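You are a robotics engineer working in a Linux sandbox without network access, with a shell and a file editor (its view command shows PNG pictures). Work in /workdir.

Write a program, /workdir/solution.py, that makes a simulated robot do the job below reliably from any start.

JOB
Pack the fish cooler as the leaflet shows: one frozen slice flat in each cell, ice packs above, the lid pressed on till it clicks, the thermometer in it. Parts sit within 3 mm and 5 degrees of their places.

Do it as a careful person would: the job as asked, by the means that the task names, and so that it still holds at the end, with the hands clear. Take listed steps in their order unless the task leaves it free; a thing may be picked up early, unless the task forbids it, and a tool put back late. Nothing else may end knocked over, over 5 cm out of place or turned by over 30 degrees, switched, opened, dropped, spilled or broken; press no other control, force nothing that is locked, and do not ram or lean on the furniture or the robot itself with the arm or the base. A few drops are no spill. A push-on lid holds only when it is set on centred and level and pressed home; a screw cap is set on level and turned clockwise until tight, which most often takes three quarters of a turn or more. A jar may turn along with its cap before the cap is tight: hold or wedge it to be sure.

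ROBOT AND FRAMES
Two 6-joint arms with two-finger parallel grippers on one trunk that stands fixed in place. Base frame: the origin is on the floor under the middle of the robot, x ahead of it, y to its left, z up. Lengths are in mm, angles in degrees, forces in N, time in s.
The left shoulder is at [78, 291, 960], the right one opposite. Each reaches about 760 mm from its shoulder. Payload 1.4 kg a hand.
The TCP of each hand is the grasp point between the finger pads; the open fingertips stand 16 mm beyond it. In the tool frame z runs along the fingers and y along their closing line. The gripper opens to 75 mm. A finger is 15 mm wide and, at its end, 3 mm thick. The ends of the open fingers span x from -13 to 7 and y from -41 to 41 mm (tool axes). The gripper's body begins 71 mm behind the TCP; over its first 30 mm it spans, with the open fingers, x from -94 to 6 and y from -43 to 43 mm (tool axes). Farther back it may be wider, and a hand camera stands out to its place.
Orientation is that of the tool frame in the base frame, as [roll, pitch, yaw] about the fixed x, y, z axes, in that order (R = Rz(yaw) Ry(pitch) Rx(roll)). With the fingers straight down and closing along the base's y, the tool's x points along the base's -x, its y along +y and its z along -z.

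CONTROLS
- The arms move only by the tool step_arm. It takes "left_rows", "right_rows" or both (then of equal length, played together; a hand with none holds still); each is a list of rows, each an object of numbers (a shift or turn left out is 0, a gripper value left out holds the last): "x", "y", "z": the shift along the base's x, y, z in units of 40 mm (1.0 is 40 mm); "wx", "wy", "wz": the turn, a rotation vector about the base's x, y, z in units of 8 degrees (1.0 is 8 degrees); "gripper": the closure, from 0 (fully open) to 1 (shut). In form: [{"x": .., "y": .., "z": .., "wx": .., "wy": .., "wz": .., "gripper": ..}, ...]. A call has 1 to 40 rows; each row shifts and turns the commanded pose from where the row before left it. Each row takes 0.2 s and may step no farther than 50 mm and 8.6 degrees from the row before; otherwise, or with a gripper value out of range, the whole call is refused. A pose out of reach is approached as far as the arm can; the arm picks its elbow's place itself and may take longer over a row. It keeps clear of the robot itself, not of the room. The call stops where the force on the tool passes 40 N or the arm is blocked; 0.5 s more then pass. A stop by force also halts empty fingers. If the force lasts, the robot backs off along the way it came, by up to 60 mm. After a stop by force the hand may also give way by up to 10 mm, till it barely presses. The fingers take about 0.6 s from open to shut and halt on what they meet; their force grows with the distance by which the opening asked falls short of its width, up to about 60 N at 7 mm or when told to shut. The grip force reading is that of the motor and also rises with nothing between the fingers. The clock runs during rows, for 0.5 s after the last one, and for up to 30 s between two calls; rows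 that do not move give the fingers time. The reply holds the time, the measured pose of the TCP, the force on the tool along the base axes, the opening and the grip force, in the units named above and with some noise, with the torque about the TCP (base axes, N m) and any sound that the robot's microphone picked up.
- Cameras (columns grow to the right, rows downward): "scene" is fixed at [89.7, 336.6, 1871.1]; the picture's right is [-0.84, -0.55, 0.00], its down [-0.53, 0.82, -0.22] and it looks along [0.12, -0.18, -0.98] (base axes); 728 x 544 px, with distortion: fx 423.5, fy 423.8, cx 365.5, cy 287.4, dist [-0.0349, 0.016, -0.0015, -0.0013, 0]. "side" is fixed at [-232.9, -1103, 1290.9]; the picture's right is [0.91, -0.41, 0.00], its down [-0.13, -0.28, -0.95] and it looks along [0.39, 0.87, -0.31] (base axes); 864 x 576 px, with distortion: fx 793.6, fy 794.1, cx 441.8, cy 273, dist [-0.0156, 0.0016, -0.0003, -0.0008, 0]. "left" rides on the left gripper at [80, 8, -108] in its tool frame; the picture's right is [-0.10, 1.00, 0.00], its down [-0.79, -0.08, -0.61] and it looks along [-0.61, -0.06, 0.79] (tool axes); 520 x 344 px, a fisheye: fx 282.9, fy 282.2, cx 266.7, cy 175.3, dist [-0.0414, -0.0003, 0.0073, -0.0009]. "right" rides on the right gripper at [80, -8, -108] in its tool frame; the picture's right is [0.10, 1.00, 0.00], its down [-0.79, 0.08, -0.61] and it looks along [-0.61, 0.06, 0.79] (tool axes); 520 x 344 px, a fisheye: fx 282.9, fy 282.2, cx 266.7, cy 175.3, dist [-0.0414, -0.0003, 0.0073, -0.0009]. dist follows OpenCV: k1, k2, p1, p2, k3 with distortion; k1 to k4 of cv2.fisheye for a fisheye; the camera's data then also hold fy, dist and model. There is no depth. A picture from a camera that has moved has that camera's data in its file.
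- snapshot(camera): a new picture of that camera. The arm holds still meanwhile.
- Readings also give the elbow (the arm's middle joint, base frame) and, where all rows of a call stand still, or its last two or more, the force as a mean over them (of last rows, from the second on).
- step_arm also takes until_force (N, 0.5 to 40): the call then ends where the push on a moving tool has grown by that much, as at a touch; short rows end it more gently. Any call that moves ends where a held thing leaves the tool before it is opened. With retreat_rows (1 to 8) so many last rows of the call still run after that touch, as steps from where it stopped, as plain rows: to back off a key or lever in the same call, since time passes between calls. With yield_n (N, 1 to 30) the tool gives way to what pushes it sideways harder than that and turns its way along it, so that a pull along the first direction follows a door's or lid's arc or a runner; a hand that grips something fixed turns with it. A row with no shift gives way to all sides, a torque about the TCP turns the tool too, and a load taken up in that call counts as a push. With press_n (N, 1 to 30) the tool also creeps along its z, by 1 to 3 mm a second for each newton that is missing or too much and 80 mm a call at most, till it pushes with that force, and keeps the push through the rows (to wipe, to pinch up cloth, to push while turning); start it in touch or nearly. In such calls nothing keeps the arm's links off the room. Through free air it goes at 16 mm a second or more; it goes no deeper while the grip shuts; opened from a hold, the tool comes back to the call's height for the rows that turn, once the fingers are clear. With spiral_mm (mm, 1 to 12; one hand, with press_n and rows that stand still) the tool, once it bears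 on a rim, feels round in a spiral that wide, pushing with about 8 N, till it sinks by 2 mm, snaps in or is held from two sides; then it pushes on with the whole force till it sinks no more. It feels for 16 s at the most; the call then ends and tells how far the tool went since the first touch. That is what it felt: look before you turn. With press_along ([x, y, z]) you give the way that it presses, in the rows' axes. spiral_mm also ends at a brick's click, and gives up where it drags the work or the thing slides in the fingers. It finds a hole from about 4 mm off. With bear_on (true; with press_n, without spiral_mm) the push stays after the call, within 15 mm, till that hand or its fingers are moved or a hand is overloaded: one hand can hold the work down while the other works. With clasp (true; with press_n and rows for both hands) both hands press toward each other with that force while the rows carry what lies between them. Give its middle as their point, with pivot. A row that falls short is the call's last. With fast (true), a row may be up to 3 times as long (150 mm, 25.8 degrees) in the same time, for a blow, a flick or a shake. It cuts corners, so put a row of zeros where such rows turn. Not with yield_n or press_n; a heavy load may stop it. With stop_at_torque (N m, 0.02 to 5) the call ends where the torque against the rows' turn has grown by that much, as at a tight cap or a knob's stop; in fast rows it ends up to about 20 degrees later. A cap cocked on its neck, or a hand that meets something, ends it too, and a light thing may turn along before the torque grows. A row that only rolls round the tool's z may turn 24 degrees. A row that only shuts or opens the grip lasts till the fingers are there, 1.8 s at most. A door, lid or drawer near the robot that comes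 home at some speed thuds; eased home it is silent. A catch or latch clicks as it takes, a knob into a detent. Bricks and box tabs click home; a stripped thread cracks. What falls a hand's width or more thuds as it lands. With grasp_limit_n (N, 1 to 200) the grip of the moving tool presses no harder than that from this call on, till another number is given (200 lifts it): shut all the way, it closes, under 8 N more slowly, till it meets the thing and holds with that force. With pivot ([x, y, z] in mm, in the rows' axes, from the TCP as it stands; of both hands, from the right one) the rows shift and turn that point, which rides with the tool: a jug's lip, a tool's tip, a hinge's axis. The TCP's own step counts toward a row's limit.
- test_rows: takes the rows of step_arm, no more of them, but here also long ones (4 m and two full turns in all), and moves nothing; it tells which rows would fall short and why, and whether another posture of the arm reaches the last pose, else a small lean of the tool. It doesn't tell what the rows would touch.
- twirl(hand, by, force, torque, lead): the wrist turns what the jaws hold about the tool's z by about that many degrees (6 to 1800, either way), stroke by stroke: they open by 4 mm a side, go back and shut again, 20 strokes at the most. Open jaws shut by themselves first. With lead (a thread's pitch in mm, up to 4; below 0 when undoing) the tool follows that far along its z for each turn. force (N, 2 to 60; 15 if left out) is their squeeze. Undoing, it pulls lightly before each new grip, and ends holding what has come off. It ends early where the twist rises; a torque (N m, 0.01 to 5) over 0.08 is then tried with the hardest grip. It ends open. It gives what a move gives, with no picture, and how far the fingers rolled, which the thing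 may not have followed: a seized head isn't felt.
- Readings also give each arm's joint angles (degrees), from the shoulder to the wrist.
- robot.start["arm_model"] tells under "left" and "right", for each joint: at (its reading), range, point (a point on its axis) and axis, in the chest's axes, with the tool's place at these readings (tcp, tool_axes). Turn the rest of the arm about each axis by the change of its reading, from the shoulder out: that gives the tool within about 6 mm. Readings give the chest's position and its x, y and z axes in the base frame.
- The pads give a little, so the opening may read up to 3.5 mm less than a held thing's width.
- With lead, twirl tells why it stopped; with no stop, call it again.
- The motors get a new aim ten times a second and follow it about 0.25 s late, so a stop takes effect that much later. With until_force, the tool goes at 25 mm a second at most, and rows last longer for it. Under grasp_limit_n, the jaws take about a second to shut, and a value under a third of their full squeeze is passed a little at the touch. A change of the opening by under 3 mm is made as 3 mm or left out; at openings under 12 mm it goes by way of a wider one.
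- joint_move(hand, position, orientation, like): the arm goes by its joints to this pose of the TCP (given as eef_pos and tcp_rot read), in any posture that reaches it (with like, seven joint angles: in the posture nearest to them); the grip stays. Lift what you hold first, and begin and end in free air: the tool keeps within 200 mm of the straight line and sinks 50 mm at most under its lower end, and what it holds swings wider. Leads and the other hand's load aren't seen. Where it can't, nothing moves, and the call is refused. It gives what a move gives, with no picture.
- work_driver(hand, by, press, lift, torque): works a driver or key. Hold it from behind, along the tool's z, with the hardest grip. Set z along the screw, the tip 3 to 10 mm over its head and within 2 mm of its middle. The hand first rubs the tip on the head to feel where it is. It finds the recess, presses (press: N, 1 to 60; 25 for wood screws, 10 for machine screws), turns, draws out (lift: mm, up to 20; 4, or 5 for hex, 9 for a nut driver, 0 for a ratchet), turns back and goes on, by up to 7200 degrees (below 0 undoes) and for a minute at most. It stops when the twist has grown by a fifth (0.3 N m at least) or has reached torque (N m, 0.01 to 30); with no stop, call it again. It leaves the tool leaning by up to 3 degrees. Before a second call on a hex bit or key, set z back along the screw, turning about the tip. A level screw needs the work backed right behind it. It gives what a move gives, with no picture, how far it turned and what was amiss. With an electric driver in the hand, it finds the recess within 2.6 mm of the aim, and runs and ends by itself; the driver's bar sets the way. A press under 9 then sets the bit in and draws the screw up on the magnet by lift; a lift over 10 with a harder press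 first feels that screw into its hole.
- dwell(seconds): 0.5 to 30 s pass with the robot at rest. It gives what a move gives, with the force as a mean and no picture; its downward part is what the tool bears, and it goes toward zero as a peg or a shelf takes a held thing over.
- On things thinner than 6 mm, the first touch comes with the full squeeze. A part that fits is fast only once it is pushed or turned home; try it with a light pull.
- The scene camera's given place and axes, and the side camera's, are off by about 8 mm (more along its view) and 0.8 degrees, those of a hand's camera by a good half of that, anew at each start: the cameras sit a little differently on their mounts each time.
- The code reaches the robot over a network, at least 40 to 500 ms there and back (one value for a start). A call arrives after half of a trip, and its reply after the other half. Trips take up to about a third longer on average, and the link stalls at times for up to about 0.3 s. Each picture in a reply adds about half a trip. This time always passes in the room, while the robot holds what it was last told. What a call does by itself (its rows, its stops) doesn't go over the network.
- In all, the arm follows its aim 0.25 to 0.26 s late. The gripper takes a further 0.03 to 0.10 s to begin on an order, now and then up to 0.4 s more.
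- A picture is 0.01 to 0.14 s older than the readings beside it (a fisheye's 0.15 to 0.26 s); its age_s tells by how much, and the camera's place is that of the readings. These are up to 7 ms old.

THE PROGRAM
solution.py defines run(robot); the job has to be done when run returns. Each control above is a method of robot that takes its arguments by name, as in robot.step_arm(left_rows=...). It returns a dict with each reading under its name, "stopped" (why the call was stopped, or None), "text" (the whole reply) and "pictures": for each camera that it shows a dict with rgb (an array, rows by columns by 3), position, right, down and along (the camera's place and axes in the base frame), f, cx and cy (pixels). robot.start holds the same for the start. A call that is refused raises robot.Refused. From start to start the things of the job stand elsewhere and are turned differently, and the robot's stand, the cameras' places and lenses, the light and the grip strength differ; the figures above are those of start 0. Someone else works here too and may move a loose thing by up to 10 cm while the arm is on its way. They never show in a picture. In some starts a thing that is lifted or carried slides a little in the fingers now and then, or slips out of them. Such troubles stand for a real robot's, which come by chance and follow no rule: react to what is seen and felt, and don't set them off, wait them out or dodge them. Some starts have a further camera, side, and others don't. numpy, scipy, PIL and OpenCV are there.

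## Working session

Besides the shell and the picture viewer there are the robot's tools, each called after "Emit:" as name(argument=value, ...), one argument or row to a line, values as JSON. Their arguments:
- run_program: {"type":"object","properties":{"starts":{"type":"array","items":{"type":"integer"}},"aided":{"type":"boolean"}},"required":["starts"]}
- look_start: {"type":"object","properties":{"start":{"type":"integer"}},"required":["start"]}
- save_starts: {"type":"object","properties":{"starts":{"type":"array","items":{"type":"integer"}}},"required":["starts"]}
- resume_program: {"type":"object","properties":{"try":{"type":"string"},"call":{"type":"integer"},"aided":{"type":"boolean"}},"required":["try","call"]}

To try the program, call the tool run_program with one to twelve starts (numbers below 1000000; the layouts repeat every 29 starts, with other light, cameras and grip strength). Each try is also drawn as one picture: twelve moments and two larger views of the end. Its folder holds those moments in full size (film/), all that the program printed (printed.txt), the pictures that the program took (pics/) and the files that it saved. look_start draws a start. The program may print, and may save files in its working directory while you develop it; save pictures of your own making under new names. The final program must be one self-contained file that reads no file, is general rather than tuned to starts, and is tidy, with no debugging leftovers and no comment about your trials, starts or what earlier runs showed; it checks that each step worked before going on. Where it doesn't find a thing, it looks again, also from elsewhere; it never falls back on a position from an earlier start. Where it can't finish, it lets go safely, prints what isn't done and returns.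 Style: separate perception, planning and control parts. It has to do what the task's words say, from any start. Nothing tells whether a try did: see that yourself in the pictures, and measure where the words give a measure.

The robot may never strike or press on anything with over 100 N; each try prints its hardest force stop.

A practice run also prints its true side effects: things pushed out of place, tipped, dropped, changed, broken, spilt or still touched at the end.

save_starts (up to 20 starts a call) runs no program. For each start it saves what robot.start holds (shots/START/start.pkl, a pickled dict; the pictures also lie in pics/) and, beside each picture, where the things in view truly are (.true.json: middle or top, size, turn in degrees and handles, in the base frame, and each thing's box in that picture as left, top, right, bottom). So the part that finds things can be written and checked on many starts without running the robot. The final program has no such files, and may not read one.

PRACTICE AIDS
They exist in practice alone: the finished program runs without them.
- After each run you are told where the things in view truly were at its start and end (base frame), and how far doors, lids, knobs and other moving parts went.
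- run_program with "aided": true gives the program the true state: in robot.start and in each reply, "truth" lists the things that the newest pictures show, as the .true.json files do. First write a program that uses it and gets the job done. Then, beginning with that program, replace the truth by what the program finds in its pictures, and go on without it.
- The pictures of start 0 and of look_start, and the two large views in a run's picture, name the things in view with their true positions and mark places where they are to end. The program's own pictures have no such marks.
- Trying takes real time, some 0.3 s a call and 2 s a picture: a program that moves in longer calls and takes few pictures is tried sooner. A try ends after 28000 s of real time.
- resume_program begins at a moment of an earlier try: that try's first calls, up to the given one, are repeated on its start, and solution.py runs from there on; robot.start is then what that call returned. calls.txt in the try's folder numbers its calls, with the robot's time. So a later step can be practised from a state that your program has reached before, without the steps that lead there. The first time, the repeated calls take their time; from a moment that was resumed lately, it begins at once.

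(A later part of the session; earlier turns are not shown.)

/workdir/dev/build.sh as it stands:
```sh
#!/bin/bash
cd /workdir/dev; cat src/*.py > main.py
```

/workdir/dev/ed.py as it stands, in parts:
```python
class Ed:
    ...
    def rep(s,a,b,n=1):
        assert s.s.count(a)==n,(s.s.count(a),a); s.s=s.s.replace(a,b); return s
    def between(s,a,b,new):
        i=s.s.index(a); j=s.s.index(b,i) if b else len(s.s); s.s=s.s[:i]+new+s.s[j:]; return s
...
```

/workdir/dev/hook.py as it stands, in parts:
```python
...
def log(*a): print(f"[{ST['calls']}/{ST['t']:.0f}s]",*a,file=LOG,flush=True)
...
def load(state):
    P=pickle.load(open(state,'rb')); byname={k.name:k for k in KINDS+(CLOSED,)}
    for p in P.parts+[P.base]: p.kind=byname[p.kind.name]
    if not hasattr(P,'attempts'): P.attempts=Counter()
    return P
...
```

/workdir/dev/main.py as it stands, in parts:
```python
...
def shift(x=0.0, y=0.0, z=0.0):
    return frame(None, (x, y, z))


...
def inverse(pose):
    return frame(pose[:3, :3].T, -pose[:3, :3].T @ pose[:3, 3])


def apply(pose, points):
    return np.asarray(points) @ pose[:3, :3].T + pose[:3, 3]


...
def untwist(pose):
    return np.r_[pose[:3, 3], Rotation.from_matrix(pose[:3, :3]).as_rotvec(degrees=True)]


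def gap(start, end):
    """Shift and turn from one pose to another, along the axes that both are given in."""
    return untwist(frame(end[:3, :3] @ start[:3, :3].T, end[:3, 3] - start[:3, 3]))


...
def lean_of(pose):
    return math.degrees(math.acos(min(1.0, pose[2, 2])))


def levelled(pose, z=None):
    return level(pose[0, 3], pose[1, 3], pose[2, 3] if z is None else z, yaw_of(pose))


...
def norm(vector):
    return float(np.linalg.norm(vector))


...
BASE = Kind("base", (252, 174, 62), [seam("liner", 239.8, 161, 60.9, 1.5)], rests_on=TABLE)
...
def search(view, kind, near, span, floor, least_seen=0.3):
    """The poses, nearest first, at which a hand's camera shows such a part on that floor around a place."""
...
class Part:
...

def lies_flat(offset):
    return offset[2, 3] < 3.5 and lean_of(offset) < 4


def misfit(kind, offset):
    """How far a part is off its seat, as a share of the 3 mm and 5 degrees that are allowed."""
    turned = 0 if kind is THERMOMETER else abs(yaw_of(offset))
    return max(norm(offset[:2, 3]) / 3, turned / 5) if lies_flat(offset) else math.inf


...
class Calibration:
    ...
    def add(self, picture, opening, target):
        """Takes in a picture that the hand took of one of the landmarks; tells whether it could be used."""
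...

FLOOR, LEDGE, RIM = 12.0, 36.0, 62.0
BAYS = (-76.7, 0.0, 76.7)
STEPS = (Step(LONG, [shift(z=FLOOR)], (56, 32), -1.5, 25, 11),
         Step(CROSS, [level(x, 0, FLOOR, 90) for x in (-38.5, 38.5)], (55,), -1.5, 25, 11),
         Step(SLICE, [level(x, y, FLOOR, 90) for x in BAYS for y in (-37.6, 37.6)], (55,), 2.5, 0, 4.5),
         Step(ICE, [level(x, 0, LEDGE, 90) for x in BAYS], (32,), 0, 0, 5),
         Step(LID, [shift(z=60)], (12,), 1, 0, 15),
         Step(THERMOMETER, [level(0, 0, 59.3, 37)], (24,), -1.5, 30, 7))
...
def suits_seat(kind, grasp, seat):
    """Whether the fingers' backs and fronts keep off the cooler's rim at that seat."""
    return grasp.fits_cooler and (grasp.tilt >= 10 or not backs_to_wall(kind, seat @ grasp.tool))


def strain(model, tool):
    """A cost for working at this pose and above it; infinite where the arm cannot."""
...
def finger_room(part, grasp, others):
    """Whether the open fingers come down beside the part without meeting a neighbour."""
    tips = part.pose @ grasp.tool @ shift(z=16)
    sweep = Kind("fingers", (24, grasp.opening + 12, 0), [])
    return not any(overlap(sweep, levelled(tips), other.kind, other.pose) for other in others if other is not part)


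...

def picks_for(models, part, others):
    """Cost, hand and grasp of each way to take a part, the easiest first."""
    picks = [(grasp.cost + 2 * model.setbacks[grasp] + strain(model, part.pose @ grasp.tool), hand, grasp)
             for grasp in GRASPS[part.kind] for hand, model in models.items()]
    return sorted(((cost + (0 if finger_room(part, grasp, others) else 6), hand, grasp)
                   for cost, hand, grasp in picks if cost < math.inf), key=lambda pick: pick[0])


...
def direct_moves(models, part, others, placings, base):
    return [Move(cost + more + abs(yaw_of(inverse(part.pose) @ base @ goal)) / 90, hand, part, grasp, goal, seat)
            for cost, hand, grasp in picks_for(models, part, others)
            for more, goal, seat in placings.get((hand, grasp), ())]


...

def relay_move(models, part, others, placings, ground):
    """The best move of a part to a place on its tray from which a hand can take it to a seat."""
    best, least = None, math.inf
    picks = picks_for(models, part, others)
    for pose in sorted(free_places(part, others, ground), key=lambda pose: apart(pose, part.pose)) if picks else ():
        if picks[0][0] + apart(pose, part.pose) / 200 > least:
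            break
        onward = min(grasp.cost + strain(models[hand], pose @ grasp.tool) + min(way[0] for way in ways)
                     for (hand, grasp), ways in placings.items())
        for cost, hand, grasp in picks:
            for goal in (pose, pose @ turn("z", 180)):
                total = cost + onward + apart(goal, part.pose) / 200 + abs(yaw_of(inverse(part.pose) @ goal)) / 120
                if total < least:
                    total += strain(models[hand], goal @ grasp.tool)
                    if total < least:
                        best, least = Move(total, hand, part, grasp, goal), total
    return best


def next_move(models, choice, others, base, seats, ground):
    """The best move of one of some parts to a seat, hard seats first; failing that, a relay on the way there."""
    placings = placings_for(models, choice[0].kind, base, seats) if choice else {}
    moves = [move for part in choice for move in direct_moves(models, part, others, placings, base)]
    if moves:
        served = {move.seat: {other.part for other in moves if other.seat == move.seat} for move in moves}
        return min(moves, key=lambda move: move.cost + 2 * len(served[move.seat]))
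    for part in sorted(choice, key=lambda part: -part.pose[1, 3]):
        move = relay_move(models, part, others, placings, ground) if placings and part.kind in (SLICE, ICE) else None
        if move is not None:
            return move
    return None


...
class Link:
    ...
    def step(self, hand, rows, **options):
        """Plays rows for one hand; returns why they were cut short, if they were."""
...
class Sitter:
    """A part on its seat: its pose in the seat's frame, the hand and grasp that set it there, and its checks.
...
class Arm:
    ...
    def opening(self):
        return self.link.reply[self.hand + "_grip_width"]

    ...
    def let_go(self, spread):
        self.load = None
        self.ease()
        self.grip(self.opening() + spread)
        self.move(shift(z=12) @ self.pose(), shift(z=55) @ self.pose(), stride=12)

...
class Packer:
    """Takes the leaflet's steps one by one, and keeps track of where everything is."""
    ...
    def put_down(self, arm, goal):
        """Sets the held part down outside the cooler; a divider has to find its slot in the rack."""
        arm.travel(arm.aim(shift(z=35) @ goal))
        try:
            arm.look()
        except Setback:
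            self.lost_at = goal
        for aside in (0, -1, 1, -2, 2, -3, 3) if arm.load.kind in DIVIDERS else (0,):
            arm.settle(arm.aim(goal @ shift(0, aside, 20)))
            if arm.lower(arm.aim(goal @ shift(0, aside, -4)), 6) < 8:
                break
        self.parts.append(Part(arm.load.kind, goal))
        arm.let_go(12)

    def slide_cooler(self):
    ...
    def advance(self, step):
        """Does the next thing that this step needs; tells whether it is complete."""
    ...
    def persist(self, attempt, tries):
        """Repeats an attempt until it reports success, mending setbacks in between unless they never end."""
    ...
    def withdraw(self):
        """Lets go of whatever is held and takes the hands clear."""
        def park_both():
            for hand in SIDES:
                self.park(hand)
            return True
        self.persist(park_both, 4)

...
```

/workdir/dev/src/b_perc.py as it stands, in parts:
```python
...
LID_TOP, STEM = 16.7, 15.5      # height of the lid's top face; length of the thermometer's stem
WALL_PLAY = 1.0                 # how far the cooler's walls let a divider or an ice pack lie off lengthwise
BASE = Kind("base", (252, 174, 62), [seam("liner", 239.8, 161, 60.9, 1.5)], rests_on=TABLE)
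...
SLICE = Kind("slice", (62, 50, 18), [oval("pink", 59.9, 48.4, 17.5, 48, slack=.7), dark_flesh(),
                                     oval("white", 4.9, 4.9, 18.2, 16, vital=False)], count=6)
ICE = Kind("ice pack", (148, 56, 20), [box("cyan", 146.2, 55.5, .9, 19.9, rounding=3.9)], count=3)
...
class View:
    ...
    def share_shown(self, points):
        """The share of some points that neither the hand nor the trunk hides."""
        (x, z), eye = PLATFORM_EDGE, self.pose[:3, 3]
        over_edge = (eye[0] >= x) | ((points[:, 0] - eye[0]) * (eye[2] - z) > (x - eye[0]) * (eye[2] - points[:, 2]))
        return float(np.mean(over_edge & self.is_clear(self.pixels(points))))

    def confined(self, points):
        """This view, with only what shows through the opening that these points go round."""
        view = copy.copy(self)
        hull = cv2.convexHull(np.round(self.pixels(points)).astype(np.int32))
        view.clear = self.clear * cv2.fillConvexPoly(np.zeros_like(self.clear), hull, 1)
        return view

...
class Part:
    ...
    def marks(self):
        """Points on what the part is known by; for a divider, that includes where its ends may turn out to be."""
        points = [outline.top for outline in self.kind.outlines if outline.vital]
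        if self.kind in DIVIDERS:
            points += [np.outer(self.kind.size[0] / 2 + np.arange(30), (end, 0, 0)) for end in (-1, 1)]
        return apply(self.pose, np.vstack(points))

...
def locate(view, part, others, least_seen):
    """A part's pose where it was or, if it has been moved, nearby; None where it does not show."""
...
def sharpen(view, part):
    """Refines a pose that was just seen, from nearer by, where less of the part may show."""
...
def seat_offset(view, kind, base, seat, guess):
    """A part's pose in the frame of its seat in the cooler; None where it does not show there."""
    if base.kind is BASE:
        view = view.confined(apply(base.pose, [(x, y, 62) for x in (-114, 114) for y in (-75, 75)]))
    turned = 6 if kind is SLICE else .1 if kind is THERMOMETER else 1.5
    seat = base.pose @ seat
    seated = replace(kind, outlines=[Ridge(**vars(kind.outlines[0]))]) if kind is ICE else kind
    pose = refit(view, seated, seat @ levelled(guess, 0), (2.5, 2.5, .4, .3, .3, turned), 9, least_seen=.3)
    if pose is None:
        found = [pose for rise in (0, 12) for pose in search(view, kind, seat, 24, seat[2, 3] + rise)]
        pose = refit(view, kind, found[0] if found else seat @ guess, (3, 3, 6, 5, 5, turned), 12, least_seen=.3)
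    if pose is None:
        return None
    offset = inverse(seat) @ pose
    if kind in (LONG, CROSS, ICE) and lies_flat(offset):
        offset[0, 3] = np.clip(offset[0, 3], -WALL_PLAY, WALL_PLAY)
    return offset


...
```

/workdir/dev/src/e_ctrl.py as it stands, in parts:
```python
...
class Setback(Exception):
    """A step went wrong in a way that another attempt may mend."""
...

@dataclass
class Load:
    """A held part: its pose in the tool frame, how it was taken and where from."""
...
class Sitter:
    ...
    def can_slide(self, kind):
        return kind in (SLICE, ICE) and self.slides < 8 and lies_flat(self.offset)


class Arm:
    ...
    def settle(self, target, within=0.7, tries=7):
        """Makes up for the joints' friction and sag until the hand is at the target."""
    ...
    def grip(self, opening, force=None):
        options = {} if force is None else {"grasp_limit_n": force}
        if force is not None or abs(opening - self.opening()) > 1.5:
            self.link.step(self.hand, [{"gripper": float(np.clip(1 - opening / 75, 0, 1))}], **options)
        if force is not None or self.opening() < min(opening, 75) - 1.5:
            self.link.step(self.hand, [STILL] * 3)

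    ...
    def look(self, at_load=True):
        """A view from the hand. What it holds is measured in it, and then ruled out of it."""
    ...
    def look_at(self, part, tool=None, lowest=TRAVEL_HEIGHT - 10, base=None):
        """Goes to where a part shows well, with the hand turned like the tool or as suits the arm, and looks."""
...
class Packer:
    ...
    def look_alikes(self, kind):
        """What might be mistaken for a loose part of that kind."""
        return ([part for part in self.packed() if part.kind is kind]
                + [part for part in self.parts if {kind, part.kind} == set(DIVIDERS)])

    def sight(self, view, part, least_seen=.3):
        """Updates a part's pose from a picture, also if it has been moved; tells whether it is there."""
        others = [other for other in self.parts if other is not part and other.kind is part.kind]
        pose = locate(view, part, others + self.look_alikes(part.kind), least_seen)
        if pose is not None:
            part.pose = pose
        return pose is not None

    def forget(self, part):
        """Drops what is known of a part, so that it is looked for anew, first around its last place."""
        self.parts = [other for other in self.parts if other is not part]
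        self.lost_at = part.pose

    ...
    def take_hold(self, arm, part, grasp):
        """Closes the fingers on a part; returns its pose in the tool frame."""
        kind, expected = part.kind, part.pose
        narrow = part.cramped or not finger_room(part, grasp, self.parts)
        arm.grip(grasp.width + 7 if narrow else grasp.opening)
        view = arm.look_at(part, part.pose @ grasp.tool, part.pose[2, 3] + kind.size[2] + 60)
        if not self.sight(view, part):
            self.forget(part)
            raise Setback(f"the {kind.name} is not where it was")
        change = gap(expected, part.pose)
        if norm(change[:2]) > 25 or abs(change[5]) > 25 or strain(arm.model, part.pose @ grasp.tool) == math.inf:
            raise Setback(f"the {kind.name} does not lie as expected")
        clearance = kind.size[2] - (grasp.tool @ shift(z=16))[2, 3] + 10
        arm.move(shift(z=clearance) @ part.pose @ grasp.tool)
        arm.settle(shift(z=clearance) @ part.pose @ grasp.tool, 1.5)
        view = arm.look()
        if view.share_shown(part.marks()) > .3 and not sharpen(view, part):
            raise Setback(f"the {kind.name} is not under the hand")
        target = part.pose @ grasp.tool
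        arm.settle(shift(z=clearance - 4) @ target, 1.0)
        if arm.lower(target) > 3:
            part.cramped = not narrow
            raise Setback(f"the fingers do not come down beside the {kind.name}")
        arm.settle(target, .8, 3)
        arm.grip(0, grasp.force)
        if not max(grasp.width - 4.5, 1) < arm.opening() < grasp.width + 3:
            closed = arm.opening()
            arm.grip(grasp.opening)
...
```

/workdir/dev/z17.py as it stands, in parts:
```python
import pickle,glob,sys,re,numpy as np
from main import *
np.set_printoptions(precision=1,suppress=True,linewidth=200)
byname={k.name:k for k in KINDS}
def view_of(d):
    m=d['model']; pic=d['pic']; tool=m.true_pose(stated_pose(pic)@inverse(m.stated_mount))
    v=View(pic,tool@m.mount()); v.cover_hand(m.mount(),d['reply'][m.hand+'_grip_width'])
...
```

```bash
cd /workdir/dev; export OMP_NUM_THREADS=1 OPENBLAS_NUM_THREADS=1; cp -r src src_049; python3 - <<'EOF'
from ed import *
with Ed(D) as e:
    e.rep('''@dataclass
class Move:''','''def is_sunk(part, base):
    """Whether a slice or an ice pack lies down in the cooler that stands there."""
    x, y, top = apply(inverse(base) @ part.pose, (0, 0, part.kind.size[2]))
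    return part.kind in (SLICE, ICE) and abs(x) < OPENING[0] and abs(y) < OPENING[1] and top < RIM + 5


def hindrance(part, grasp, others, base):
    """A cost for what is in the way of the fingers: the cooler's rim, or a neighbour."""
    if is_sunk(part, base):
        return 0 if suits_seat(part.kind, grasp, inverse(base) @ part.pose) else 20
    return 0 if finger_room(part, grasp, others) else 6


@dataclass
class Move:''')
    e.rep('def picks_for(models, part, others):','def picks_for(models, part, others, base):')
    e.rep('cost + (0 if finger_room(part, grasp, others) else 6), hand','cost + hindrance(part, grasp, others, base), hand')
    e.rep('in picks_for(models, part, others)\n','in picks_for(models, part, others, base)\n')
    e.rep('def relay_move(models, part, others, placings, ground):','def relay_move(models, part, others, placings, base, ground):')
    e.rep('picks = picks_for(models, part, others)\n','picks = picks_for(models, part, others, base)\n')
    e.rep('''    for part in sorted(choice, key=lambda part: -part.pose[1, 3]):
        move = relay_move(models, part, others, placings, ground) if placings and part.kind in (SLICE, ICE) else None
''','''    movable = choice if placings and choice[0].kind in (SLICE, ICE) else []
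    for part in sorted(movable, key=lambda part: -part.pose[1, 3]):
        move = relay_move(models, part, others, placings, base, ground)
''')
    e.rep('FLOOR, LEDGE, RIM = 12.0, 36.0, 62.0\n','')
with Ed(B) as e:
    e.rep('''WALL_PLAY = 1.0 ''','''FLOOR, LEDGE, RIM = 12.0, 36.0, 62.0
OPENING = (114.0, 75.0)         # half the length and half the width of the cooler's inside
WALL_PLAY = 1.0 ''')
    e.rep('''        view = view.confined(apply(base.pose, [(x, y, 62) for x in (-114, 114) for y in (-75, 75)]))''',
          '''        view = view.confined(apply(base.pose, [(x * OPENING[0], y * OPENING[1], RIM) for x in (-1, 1) for y in (-1, 1)]))''')
    e.rep('''        view = view.confined(apply(base.pose, [(x * OPENING[0], y * OPENING[1], RIM) for x in (-1, 1) for y in (-1, 1)]))''',
          '''        rim = [(x * OPENING[0], y * OPENING[1], RIM) for x in (-1, 1) for y in (-1, 1)]
        view = view.confined(apply(base.pose, rim))''')
with Ed(E) as e:
    e.rep('self.slides < 8 and','self.slides < 10 and')
    e.rep('''        others = [other for other in self.parts if other is not part and other.kind is part.kind]
        pose = locate(view, part, others + self.look_alikes(part.kind), least_seen)
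''','''        if is_sunk(part, self.base.pose):
            offset = seat_offset(view, part.kind, self.base, inverse(self.base.pose) @ part.pose, np.eye(4))
            pose = None if offset is None else part.pose @ offset
        else:
            others = [other for other in self.parts if other is not part and other.kind is part.kind]
            pose = locate(view, part, others + self.look_alikes(part.kind), least_seen)
''')
    e.between('''        kind, expected = part.kind, part.pose
        narrow''','''        target = part.pose @ grasp.tool
        arm.settle(shift(z=clearance - 4)''','''        kind, expected, sunk = part.kind, part.pose, is_sunk(part, self.base.pose)
        narrow = sunk or part.cramped or not finger_room(part, grasp, self.parts)
        height = max(kind.size[2], self.base.pose[2, 3] + RIM - part.pose[2, 3] if sunk else 0)
        arm.grip(grasp.width + 7 if narrow else grasp.opening)
        view = arm.look_at(part, part.pose @ grasp.tool, part.pose[2, 3] + height + 60)
        if not self.sight(view, part):
            self.forget(part)
            raise Setback(f"the {kind.name} is not where it was")
        change = gap(expected, part.pose)
        if norm(change[:2]) > 25 or abs(change[5]) > 25 or strain(arm.model, part.pose @ grasp.tool) == math.inf:
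            raise Setback(f"the {kind.name} does not lie as expected")
        clearance = height - (grasp.tool @ shift(z=16))[2, 3] + 10
        arm.move(shift(z=clearance) @ part.pose @ grasp.tool)
        arm.settle(shift(z=clearance) @ part.pose @ grasp.tool, 1.5)
        view = arm.look()
        if sunk:
            self.sight(view, part)
        elif view.share_shown(part.marks()) > .3 and not sharpen(view, part):
            raise Setback(f"the {kind.name} is not under the hand")
''')
EOF
cat ed.py; sed -n '/def take_hold/,/def pick/p' src/e_ctrl.py
```

```text
class Ed:
    def __init__(s,p): s.p=p; s.s=open(p).read()
    def rep(s,a,b,n=1):
        assert s.s.count(a)==n,(s.s.count(a),a); s.s=s.s.replace(a,b); return s
    def between(s,a,b,new):
        i=s.s.index(a); j=s.s.index(b,i) if b else len(s.s); s.s=s.s[:i]+new+s.s[j:]; return s
    def __enter__(s): return s
    def __exit__(s,t,*a):
        if t is None: open(s.p,'w').write(s.s)
A,B,C,D,E='src/a_head.py','src/b_perc.py','src/c_kin.py','src/d_plan.py','src/e_ctrl.py'
    def take_hold(self, arm, part, grasp):
        """Closes the fingers on a part; returns its pose in the tool frame."""
        kind, expected, sunk = part.kind, part.pose, is_sunk(part, self.base.pose)
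        narrow = sunk or part.cramped or not finger_room(part, grasp, self.parts)
        height = max(kind.size[2], self.base.pose[2, 3] + RIM - part.pose[2, 3] if sunk else 0)
        arm.grip(grasp.width + 7 if narrow else grasp.opening)
        view = arm.look_at(part, part.pose @ grasp.tool, part.pose[2, 3] + height + 60)
        if not self.sight(view, part):
            self.forget(part)
            raise Setback(f"the {kind.name} is not where it was")
        change = gap(expected, part.pose)
        if norm(change[:2]) > 25 or abs(change[5]) > 25 or strain(arm.model, part.pose @ grasp.tool) == math.inf:
            raise Setback(f"the {kind.name} does not lie as expected")
        clearance = height - (grasp.tool @ shift(z=16))[2, 3] + 10
        arm.move(shift(z=clearance) @ part.pose @ grasp.tool)
        arm.settle(shift(z=clearance) @ part.pose @ grasp.tool, 1.5)
        view = arm.look()
        if sunk:
            self.sight(view, part)
        elif view.share_shown(part.marks()) > .3 and not sharpen(view, part):
            raise Setback(f"the {kind.name} is not under the hand")
        target = part.pose @ grasp.tool
        arm.settle(shift(z=clearance - 4) @ target, 1.0)
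        if arm.lower(target) > 3:
            part.cramped = not narrow
            raise Setback(f"the fingers do not come down beside the {kind.name}")
        arm.settle(target, .8, 3)
        arm.grip(0, grasp.force)
        if not max(grasp.width - 4.5, 1) < arm.opening() < grasp.width + 3:
            closed = arm.opening()
            arm.grip(grasp.opening)
            self.forget(part)
            raise Setback(f"the fingers closed to {closed} mm on the {kind.name}")
        slip = gap(target, arm.pose())[:3]
        slip -= target[:3, 1] * (slip @ target[:3, 1])
        return inverse(shift(*slip) @ target) @ part.pose

    def pick(self, arm, part, grasp):
```

```bash
cd /workdir/dev; export OMP_NUM_THREADS=1 OPENBLAS_NUM_THREADS=1; bash build.sh; grep -n "def view_of" -A16 z17.py; grep -n "class Ridge" -A22 src/b_perc.py; grep -l "SEAT ice" ../runs/04*/log.txt ../runs/03[5-9]*/log.txt | head -20
```

```text
5:def view_of(d):
6-    m=d['model']; pic=d['pic']; tool=m.true_pose(stated_pose(pic)@inverse(m.stated_mount))
7-    v=View(pic,tool@m.mount()); v.cover_hand(m.mount(),d['reply'][m.hand+'_grip_width'])
8-    if d['load']: v.cover(apply(inverse(m.mount())@d['load'][1],byname[d['load'][0]].corners(1)))
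9-    v.cover_trunk(); return v
10-if __name__=='__main__':
11-  for n in (50,51,52):
12-    d=pickle.load(open(f'../runs/043_start213/raw/{n:03d}.pkl','rb')); v=view_of(d)
13-    for rad,sp in ((8,(4,4,1.5,.35,.35,2)),(14,(4,4,1.5,.35,.35,2)),(20,(4,4,1.5,.35,.35,2)),(20,(6,6,3,.6,.6,2))):
14-        p,r=fit_part(v,BASE,d['base'],sp,rad); print(n,rad,r.matched,r.in_view,'%.1f'%r.surprise,untwist(inverse(d['base'])@p))
15-    x,y=d['base'][:2,3]
16-    for s,p in detect(v,BASE,(x-130,x+130,y-130,y+130),2,740,3): print('  det %.2f'%s,untwist(inverse(d['base'])@aligned(p,d['base'])))
41:class Ridge(Outline):
42-    """A top face that is told from its surroundings only where its own sides do not show beside it."""
43-
44-    def trusted(self, eye):
45-        return ~self.facing(eye)
46-
47-
48-class Seam(Outline):
49-    """The groove between two rounded walls; the nearer of them bounds what is seen."""
50-
51-    def seen_from(self, eye):
52-        side = np.sign(((eye - self.top) * self.normals()).sum(1))[:, None]
53-        core = self.top + self.rounding * (side * self.normals() - (0, 0, 1))
54-        outward = unit(np.cross(self.tangent, eye - core))
55-        return core - side * self.rounding * outward, outward
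56-
57-    def trusted(self, eye):
58-        sight = eye - self.top
59-        return sight[:, 2] > -.36 * (sight * self.normals()).sum(1)
60-
61-
62-def prism(colour, places, normals, foot, top, rounding=0.0, **traits):
63-    places, normals = np.array(places, float), unit(np.array(normals, float))
../runs/042_start108/log.txt
../runs/042_start136/log.txt
../runs/042_start203/log.txt
../runs/042_start211/log.txt
../runs/042_start214/log.txt
../runs/042_start219/log.txt
../runs/043_start105/log.txt
../runs/043_start203/log.txt
../runs/043_start206/log.txt
../runs/043_start213/log.txt
../runs/043_start215/log.txt
../runs/043_start217/log.txt
../runs/049_start314/log.txt
../runs/035_start100/log.txt
../runs/035_start105/log.txt
../runs/035_start108/log.txt
../runs/035_start113/log.txt
../runs/035_start115/log.txt
../runs/035_start117/log.txt
../runs/035_start129/log.txt
```

```bash
cd /workdir/dev; export OMP_NUM_THREADS=1 OPENBLAS_NUM_THREADS=1; cat > z50.py <<'EOF'
import re,sys,pickle,glob,time
from main import *
import main
from z17 import view_of
from multiprocessing import Pool
np.set_printoptions(precision=1,suppress=True,linewidth=220)
def work(job):
    run,n,name,seatxy,off=job
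    d=pickle.load(open(f'{run}/raw/{n:03d}.pkl','rb')); v=view_of(d)
    kind=SLICE if name=='slice' else ICE
    base=Part(BASE,d['base']); p=locate(v,base,[],.2)
    if p is None: return None
    base.pose=p; step=[s for s in STEPS if s.kind is kind][0]
    seat=min(step.seats,key=lambda s:norm(s[:2,3]-seatxy))
    o=seat_offset(v,kind,base,seat,np.eye(4))
    if o is None: return None
    ref=base.pose@seat@o
    vc=v.confined(apply(base.pose,[(x*114,y*75,62) for x in (-1,1) for y in (-1,1)]))
    out=[]
    for dz in (0,7):
        eye=v.pose[:3,3]; dirn=(eye-ref[:3,3]); g=shift(*dirn/dirn[2]*dz)@ref
        others=[Part(kind,base.pose@s) for s in step.seats if s is not seat]
        q=locate(vc,Part(kind,g),others,.3)
        out.append(None if q is None else untwist(inverse(ref)@q)[[0,1,2,5]])
    return run[-8:],n,name,out
jobs=[]
for run in sorted(glob.glob('../runs/043_start*'))[:6]:
    n=None; k=0
    for l in open(run+'/log.txt'):
        m=re.search(r'PIC (\d+)',l)
        if m: n=int(m[1])
        m=re.search(r'SEAT (slice|ice pack) \[\s*(\S+)\s+(\S+?)\s*\]',l)
        if m:
            k+=1
            if k%4==0 or (m[1]!='slice' and k%2==0): jobs.append((run,n,m[1],np.array([float(m[2]),float(m[3])]),None))
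with Pool(4) as P:
    for r in P.map(work,jobs): print(r)
EOF
time python3 z50.py 2>&1 | cut -c1-150 | head -60; nproc
```

```text
('start105', 55, 'slice', [array([-0.1,  0. , -0.2, -0. ]), array([ 2.8, -0.2,  5.5,  0.1])])
('start105', 68, 'slice', [array([ 0.3, -0. ,  0.3,  0. ]), array([ 5.7, -0.3,  5.7, -0.1])])
('start105', 74, 'slice', [array([ 0.3, -0. ,  0.3,  0. ]), array([ 5.8, -0.4,  5.8, -0.1])])
('start105', 95, 'slice', [array([ 0.1, -0. ,  0.1, -0. ]), array([ 2.5, -0.1,  5.7, -0. ])])
('start105', 99, 'slice', [array([ 0.3, -0. ,  0.3,  0.1]), array([ 5.8, -0.4,  5.8, -0.1])])
('start105', 104, 'slice', [array([-0.2, -0. , -0.4, -0. ]), array([ 1.9, -0.2,  4.8, -0.2])])
('start105', 110, 'slice', [array([-0.1, -0. , -0.3, -0. ]), array([ 2.5, -0.2,  5.1,  0.1])])
('start105', 123, 'ice pack', [array([ 0. , -0. ,  0.1, -0. ]), array([ 4.1, -0.1,  4.3,  0. ])])
('start105', 132, 'ice pack', [array([ 0.4, -0. ,  0.5, -0. ]), array([ 4.5, -0.2,  4.7, -0. ])])
('start105', 141, 'ice pack', [array([ 0.2,  0. ,  0.4, -0. ]), array([ 4.4, -0.1,  4.4,  0. ])])
('start105', 143, 'ice pack', [array([ 0.4, -0. ,  0.5, -0. ]), array([ 4.5, -0.1,  4.6, -0.1])])
('start203', 50, 'slice', [array([ 0.5, -0. ,  0.5, -0. ]), array([ 5.6, -0.3,  5.8,  0. ])])
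('start203', 63, 'slice', [array([ 0. , -0. ,  0.2, -0. ]), array([ 1.6, -0.3,  5.5,  0. ])])
('start203', 72, 'slice', [array([ 0.3,  0. ,  0.6, -0. ]), array([3.4, 0.3, 6.1, 0. ])])
('start203', 84, 'slice', [array([-0.1,  0. , -0.4,  0. ]), array([ 1.9, -0.2,  5. ,  0.1])])
('start203', 88, 'slice', [array([-0.1,  0. , -0.2,  0. ]), array([ 4.5, -0.1,  6.3, -0. ])])
('start203', 95, 'ice pack', [array([ 0.1, -0. ,  0.2,  0. ]), array([ 2.9, -0.1,  3. ,  0. ])])
('start203', 101, 'ice pack', [array([-3.6,  1.4, -1.8, -0.1]), array([-31.8, -48.8,   7.1,  90.4])])
('start203', 107, 'ice pack', [array([-1. , -0. , -0.6,  0. ]), array([11.7,  1.4,  5.3, -0.1])])
('start203', 109, 'ice pack', [array([-0.8, -0.1, -0.5,  0. ]), array([ 5.8,  0.3,  3.4, -0.8])])
('start206', 56, 'slice', [array([ 0.2, -0. ,  0.2, -0. ]), array([ 6.5, -0.3,  6. , -0.1])])
('start206', 62, 'slice', [array([ 0.1, -0. ,  0.1,  0. ]), array([ 6.6, -0.3,  6. ,  0. ])])
('start206', 81, 'slice', [array([-0.7,  0. , -0.7,  0. ]), array([ 5.6, -0.1,  5.6, -0.1])])
('start206', 92, 'slice', [array([-0.6,  0. , -0.9, -0. ]), array([ 2.8, -0.2,  4.4, -0. ])])
('start206', 103, 'ice pack', [array([-0.4,  0. , -0.3, -0. ]), array([ 2.8, -0.2,  2.8, -0.1])])
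('start206', 112, 'ice pack', [array([-0.1,  0. , -0.1, -0. ]), array([ 3.5, -0.2,  3.2, -0. ])])
('start206', 121, 'ice pack', [array([-0.2,  0. , -0.2, -0. ]), array([ 3.7, -0.2,  3.9, -0. ])])
('start206', 123, 'ice pack', [array([-0.5,  0. , -0.6, -0. ]), array([ 2.8, -0.1,  2.8,  0. ])])
('start213', 55, 'slice', [array([ 0.2,  0.1,  0.4, -0. ]), array([2.8, 1.5, 6.3, 0. ])])
('start213', 65, 'slice', [array([-0. ,  0. , -0.1,  0. ]), array([ 1.4, -0.2,  5.1,  0. ])])
('start213', 74, 'slice', [array([ 0.2, -0. ,  0.3, -0. ]), array([ 4.1, -0.2,  6. , -0.1])])
('start213', 86, 'slice', [array([-0.3,  0. , -0.5,  0. ]), array([ 2.2, -0.1,  4.5,  0.1])])
('start213', 90, 'slice', [array([ 0.2, -0. ,  0.2,  0.1]), array([ 4.3, -0.2,  6.2, -0.2])])
('start213', 96, 'slice', [array([ 0.2, -0. ,  0.2, -0. ]), array([ 4.4, -0.3,  5.6,  0.1])])
('start213', 106, 'ice pack', [array([-0.2, -0. , -0.2,  0. ]), array([ 4. ,  0.3,  2.8, -0.1])])
('start213', 109, 'ice pack', [array([0.1, 0. , 0.1, 0. ]), array([ 3.9,  0.2,  3.1, -0. ])])
('start213', 115, 'ice pack', [array([ 0.3,  0. ,  0.2, -0. ]), array([ 4.4, -0. ,  4. , -0.1])])
('start213', 117, 'ice pack', [array([ 0.1, -0. ,  0.2,  0. ]), array([ 4.4,  0.2,  3.7, -0.1])])
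('start215', 51, 'slice', [array([-0.1,  0. , -0.3,  0. ]), array([ 2.1, -0.3,  4.7, -0.1])])
('start215', 64, 'slice', [array([-0.7,  0. , -1.1, -0. ]), array([ 2.7, -0.1,  4.3, -0.2])])
('start215', 83, 'slice', [array([ 0.3, -0. ,  0.3, -0. ]), array([ 4.2, -0.3,  5.5, -0.1])])
('start215', 87, 'slice', [array([-0.6,  0.1, -1. , -0. ]), array([ 2.7, -0.2,  4.3, -0. ])])
('start215', 91, 'slice', [array([-0.2,  0.1, -0.4,  0. ]), array([ 2.2, -0.3,  4.5,  0.1])])
('start215', 98, 'ice pack', [array([-0.6,  0. , -0.5, -0. ]), array([ 4.9, -0.4,  2.9, -0.3])])
('start215', 107, 'ice pack', [array([ 0.2,  0. ,  0.3, -0. ]), array([ 3.3, -0.2,  3.1,  0. ])])
('start215', 116, 'ice pack', [array([ 0. ,  0. , -0.1, -0. ]), array([ 5.2, -0.2,  3.9, -0.1])])
('start215', 118, 'ice pack', [array([-0.7,  0. , -0.7,  0. ]), array([ 3.4, -0.1,  3. ,  0.1])])
('start217', 47, 'slice', [array([ 0.1, -0. ,  0.2, -0. ]), array([ 4.7, -0.2,  5.9, -0.1])])
('start217', 64, 'slice', [array([-0.5, -0. , -0.4,  0.7]), array([5.9, 0.6, 5.9, 4.9])])
('start217', 73, 'slice', [array([ 0.1,  0. ,  0.2, -0. ]), array([2.2, 1. , 5.7, 0. ])])
('start217', 85, 'slice', [array([-0.2, -0. , -0.2,  0. ]), array([ 6. ,  0.3,  5.6, -0.1])])
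('start217', 89, 'slice', [array([-0.,  0., -0., -0.]), array([ 2.4, -0.3,  5.2,  0. ])])
('start217', 99, 'ice pack', [array([-0.1, -0. , -0.1,  0. ]), array([ 2.9,  0.1,  3. , -0. ])])
('start217', 105, 'ice pack', [array([-0.2, -0. , -0.1,  0. ]), array([ 4.8,  0.2,  2.8, -0.1])])
('start217', 108, 'ice pack', [array([-0.3, -0. , -0.2,  0. ]), array([5.2, 0.3, 3. , 0.2])])
('start217', 117, 'ice pack', [array([-0.1, -0. , -0. ,  0. ]), array([ 2.9,  0.1,  3.1, -0. ])])
('start217', 119, 'ice pack', [array([-0.3, -0. , -0.1, -0. ]), array([ 5.3,  0.1,  3. , -0.1])])
('start217', 121, 'ice pack', [array([-0.1, -0. , -0. ,  0. ]), array([ 3.3, -0. ,  2.7,  0. ])])
1
real	0m2.623s
user	0m4.253s
sys	0m0.146s
```

```bash
cd /workdir/dev; export OMP_NUM_THREADS=1 OPENBLAS_NUM_THREADS=1; python3 - <<'EOF'
from ed import *
with Ed(D) as e:
    e.between('def is_sunk(part, base):','def hindrance','')
with Ed(B) as e:
    e.rep('''def lies_flat(offset):''','''def is_sunk(part, base):
    """Whether a slice or an ice pack lies down in the cooler that stands there."""
    x, y, top = apply(inverse(base) @ part.pose, (0, 0, part.kind.size[2]))
    return part.kind in (SLICE, ICE) and abs(x) < OPENING[0] and abs(y) < OPENING[1] and top < RIM + 5


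def locate_sunk(view, part, base):
    """The pose of a part down in the cooler; None where it does not show. Lying low and level, it is on the floor."""
    place = inverse(base.pose) @ part.pose
    if place[2, 3] < FLOOR + 12 and lean_of(place) < 4:
        place = levelled(place, FLOOR)
    offset = seat_offset(view, part.kind, base, place, np.eye(4))
    return None if offset is None else base.pose @ place @ offset


def lies_flat(offset):''')
with Ed(E) as e:
    e.rep('''            offset = seat_offset(view, part.kind, self.base, inverse(self.base.pose) @ part.pose, np.eye(4))
            pose = None if offset is None else part.pose @ offset
''','''            pose = locate_sunk(view, part, self.base)
''')
    e.rep('''        arm.grip(grasp.width + 7 if narrow else grasp.opening)
''','''        opening = grasp.width + 7 if narrow else grasp.opening
        arm.grip(opening)
''')
    e.rep('''            closed = arm.opening()
            arm.grip(grasp.opening)
''','''            closed = arm.opening()
            arm.grip(opening)
''')
    e.rep('''        """Sets the held part down outside the cooler; a divider has to find its slot in the rack."""''',
          '''        """Sets the held part down for the time being; a divider has to find its slot in the rack."""''')
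    e.rep('''        self.parts.append(Part(arm.load.kind, goal))
        arm.let_go(12)
''','''        self.parts.append(Part(arm.load.kind, goal))
        arm.let_go(5 if is_sunk(self.parts[-1], self.base.pose) else 12)
''')
EOF
bash build.sh; awk 'length>120' main.py | wc -l; python3 -m pyflakes main.py 2>/dev/null; python3 -c "import main"; 
cat > /workdir/solution.py <<'EOF'
import sys; sys.path.insert(0,'/workdir/dev')
import hook
from main import *
def job(P):
    examine=Packer.examine; done=set()
    def forced(self,step,index):
        examine(self,step,index)
        sitting=self.sitting[step.kind.name]; key=(step.kind.name,len(sitting))
        if key in (('slice',1),('ice pack',1),('ice pack',2)) and key not in done and index in sitting:
            done.add(key); hook.log('FORCED REPICK',key,index)
            self.parts.append(Part(step.kind,self.base.pose@step.seats[index]@sitting.pop(index).offset))
    Packer.examine=forced
    Sitter.fits=lambda self,kind: misfit(kind,self.offset)<1.6
    P.persist(P.prepare,3); P.persist(P.slide_cooler,3)
    def until(step,n):
        def go():
            s=P.sitting[step.kind.name]
            for i in [i for i in s if not s[i].checked]: P.examine(step,i)
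            return len(s)>=n or P.advance(step)
        return P.persist(go,12)
    print([until(STEPS[0],1),until(STEPS[1],2),until(STEPS[2],1),until(STEPS[3],2)]); P.withdraw()
def run(robot):
    hook.ST['max_sb']=6
    hook.go(robot,job)
EOF
```

```text
0
```

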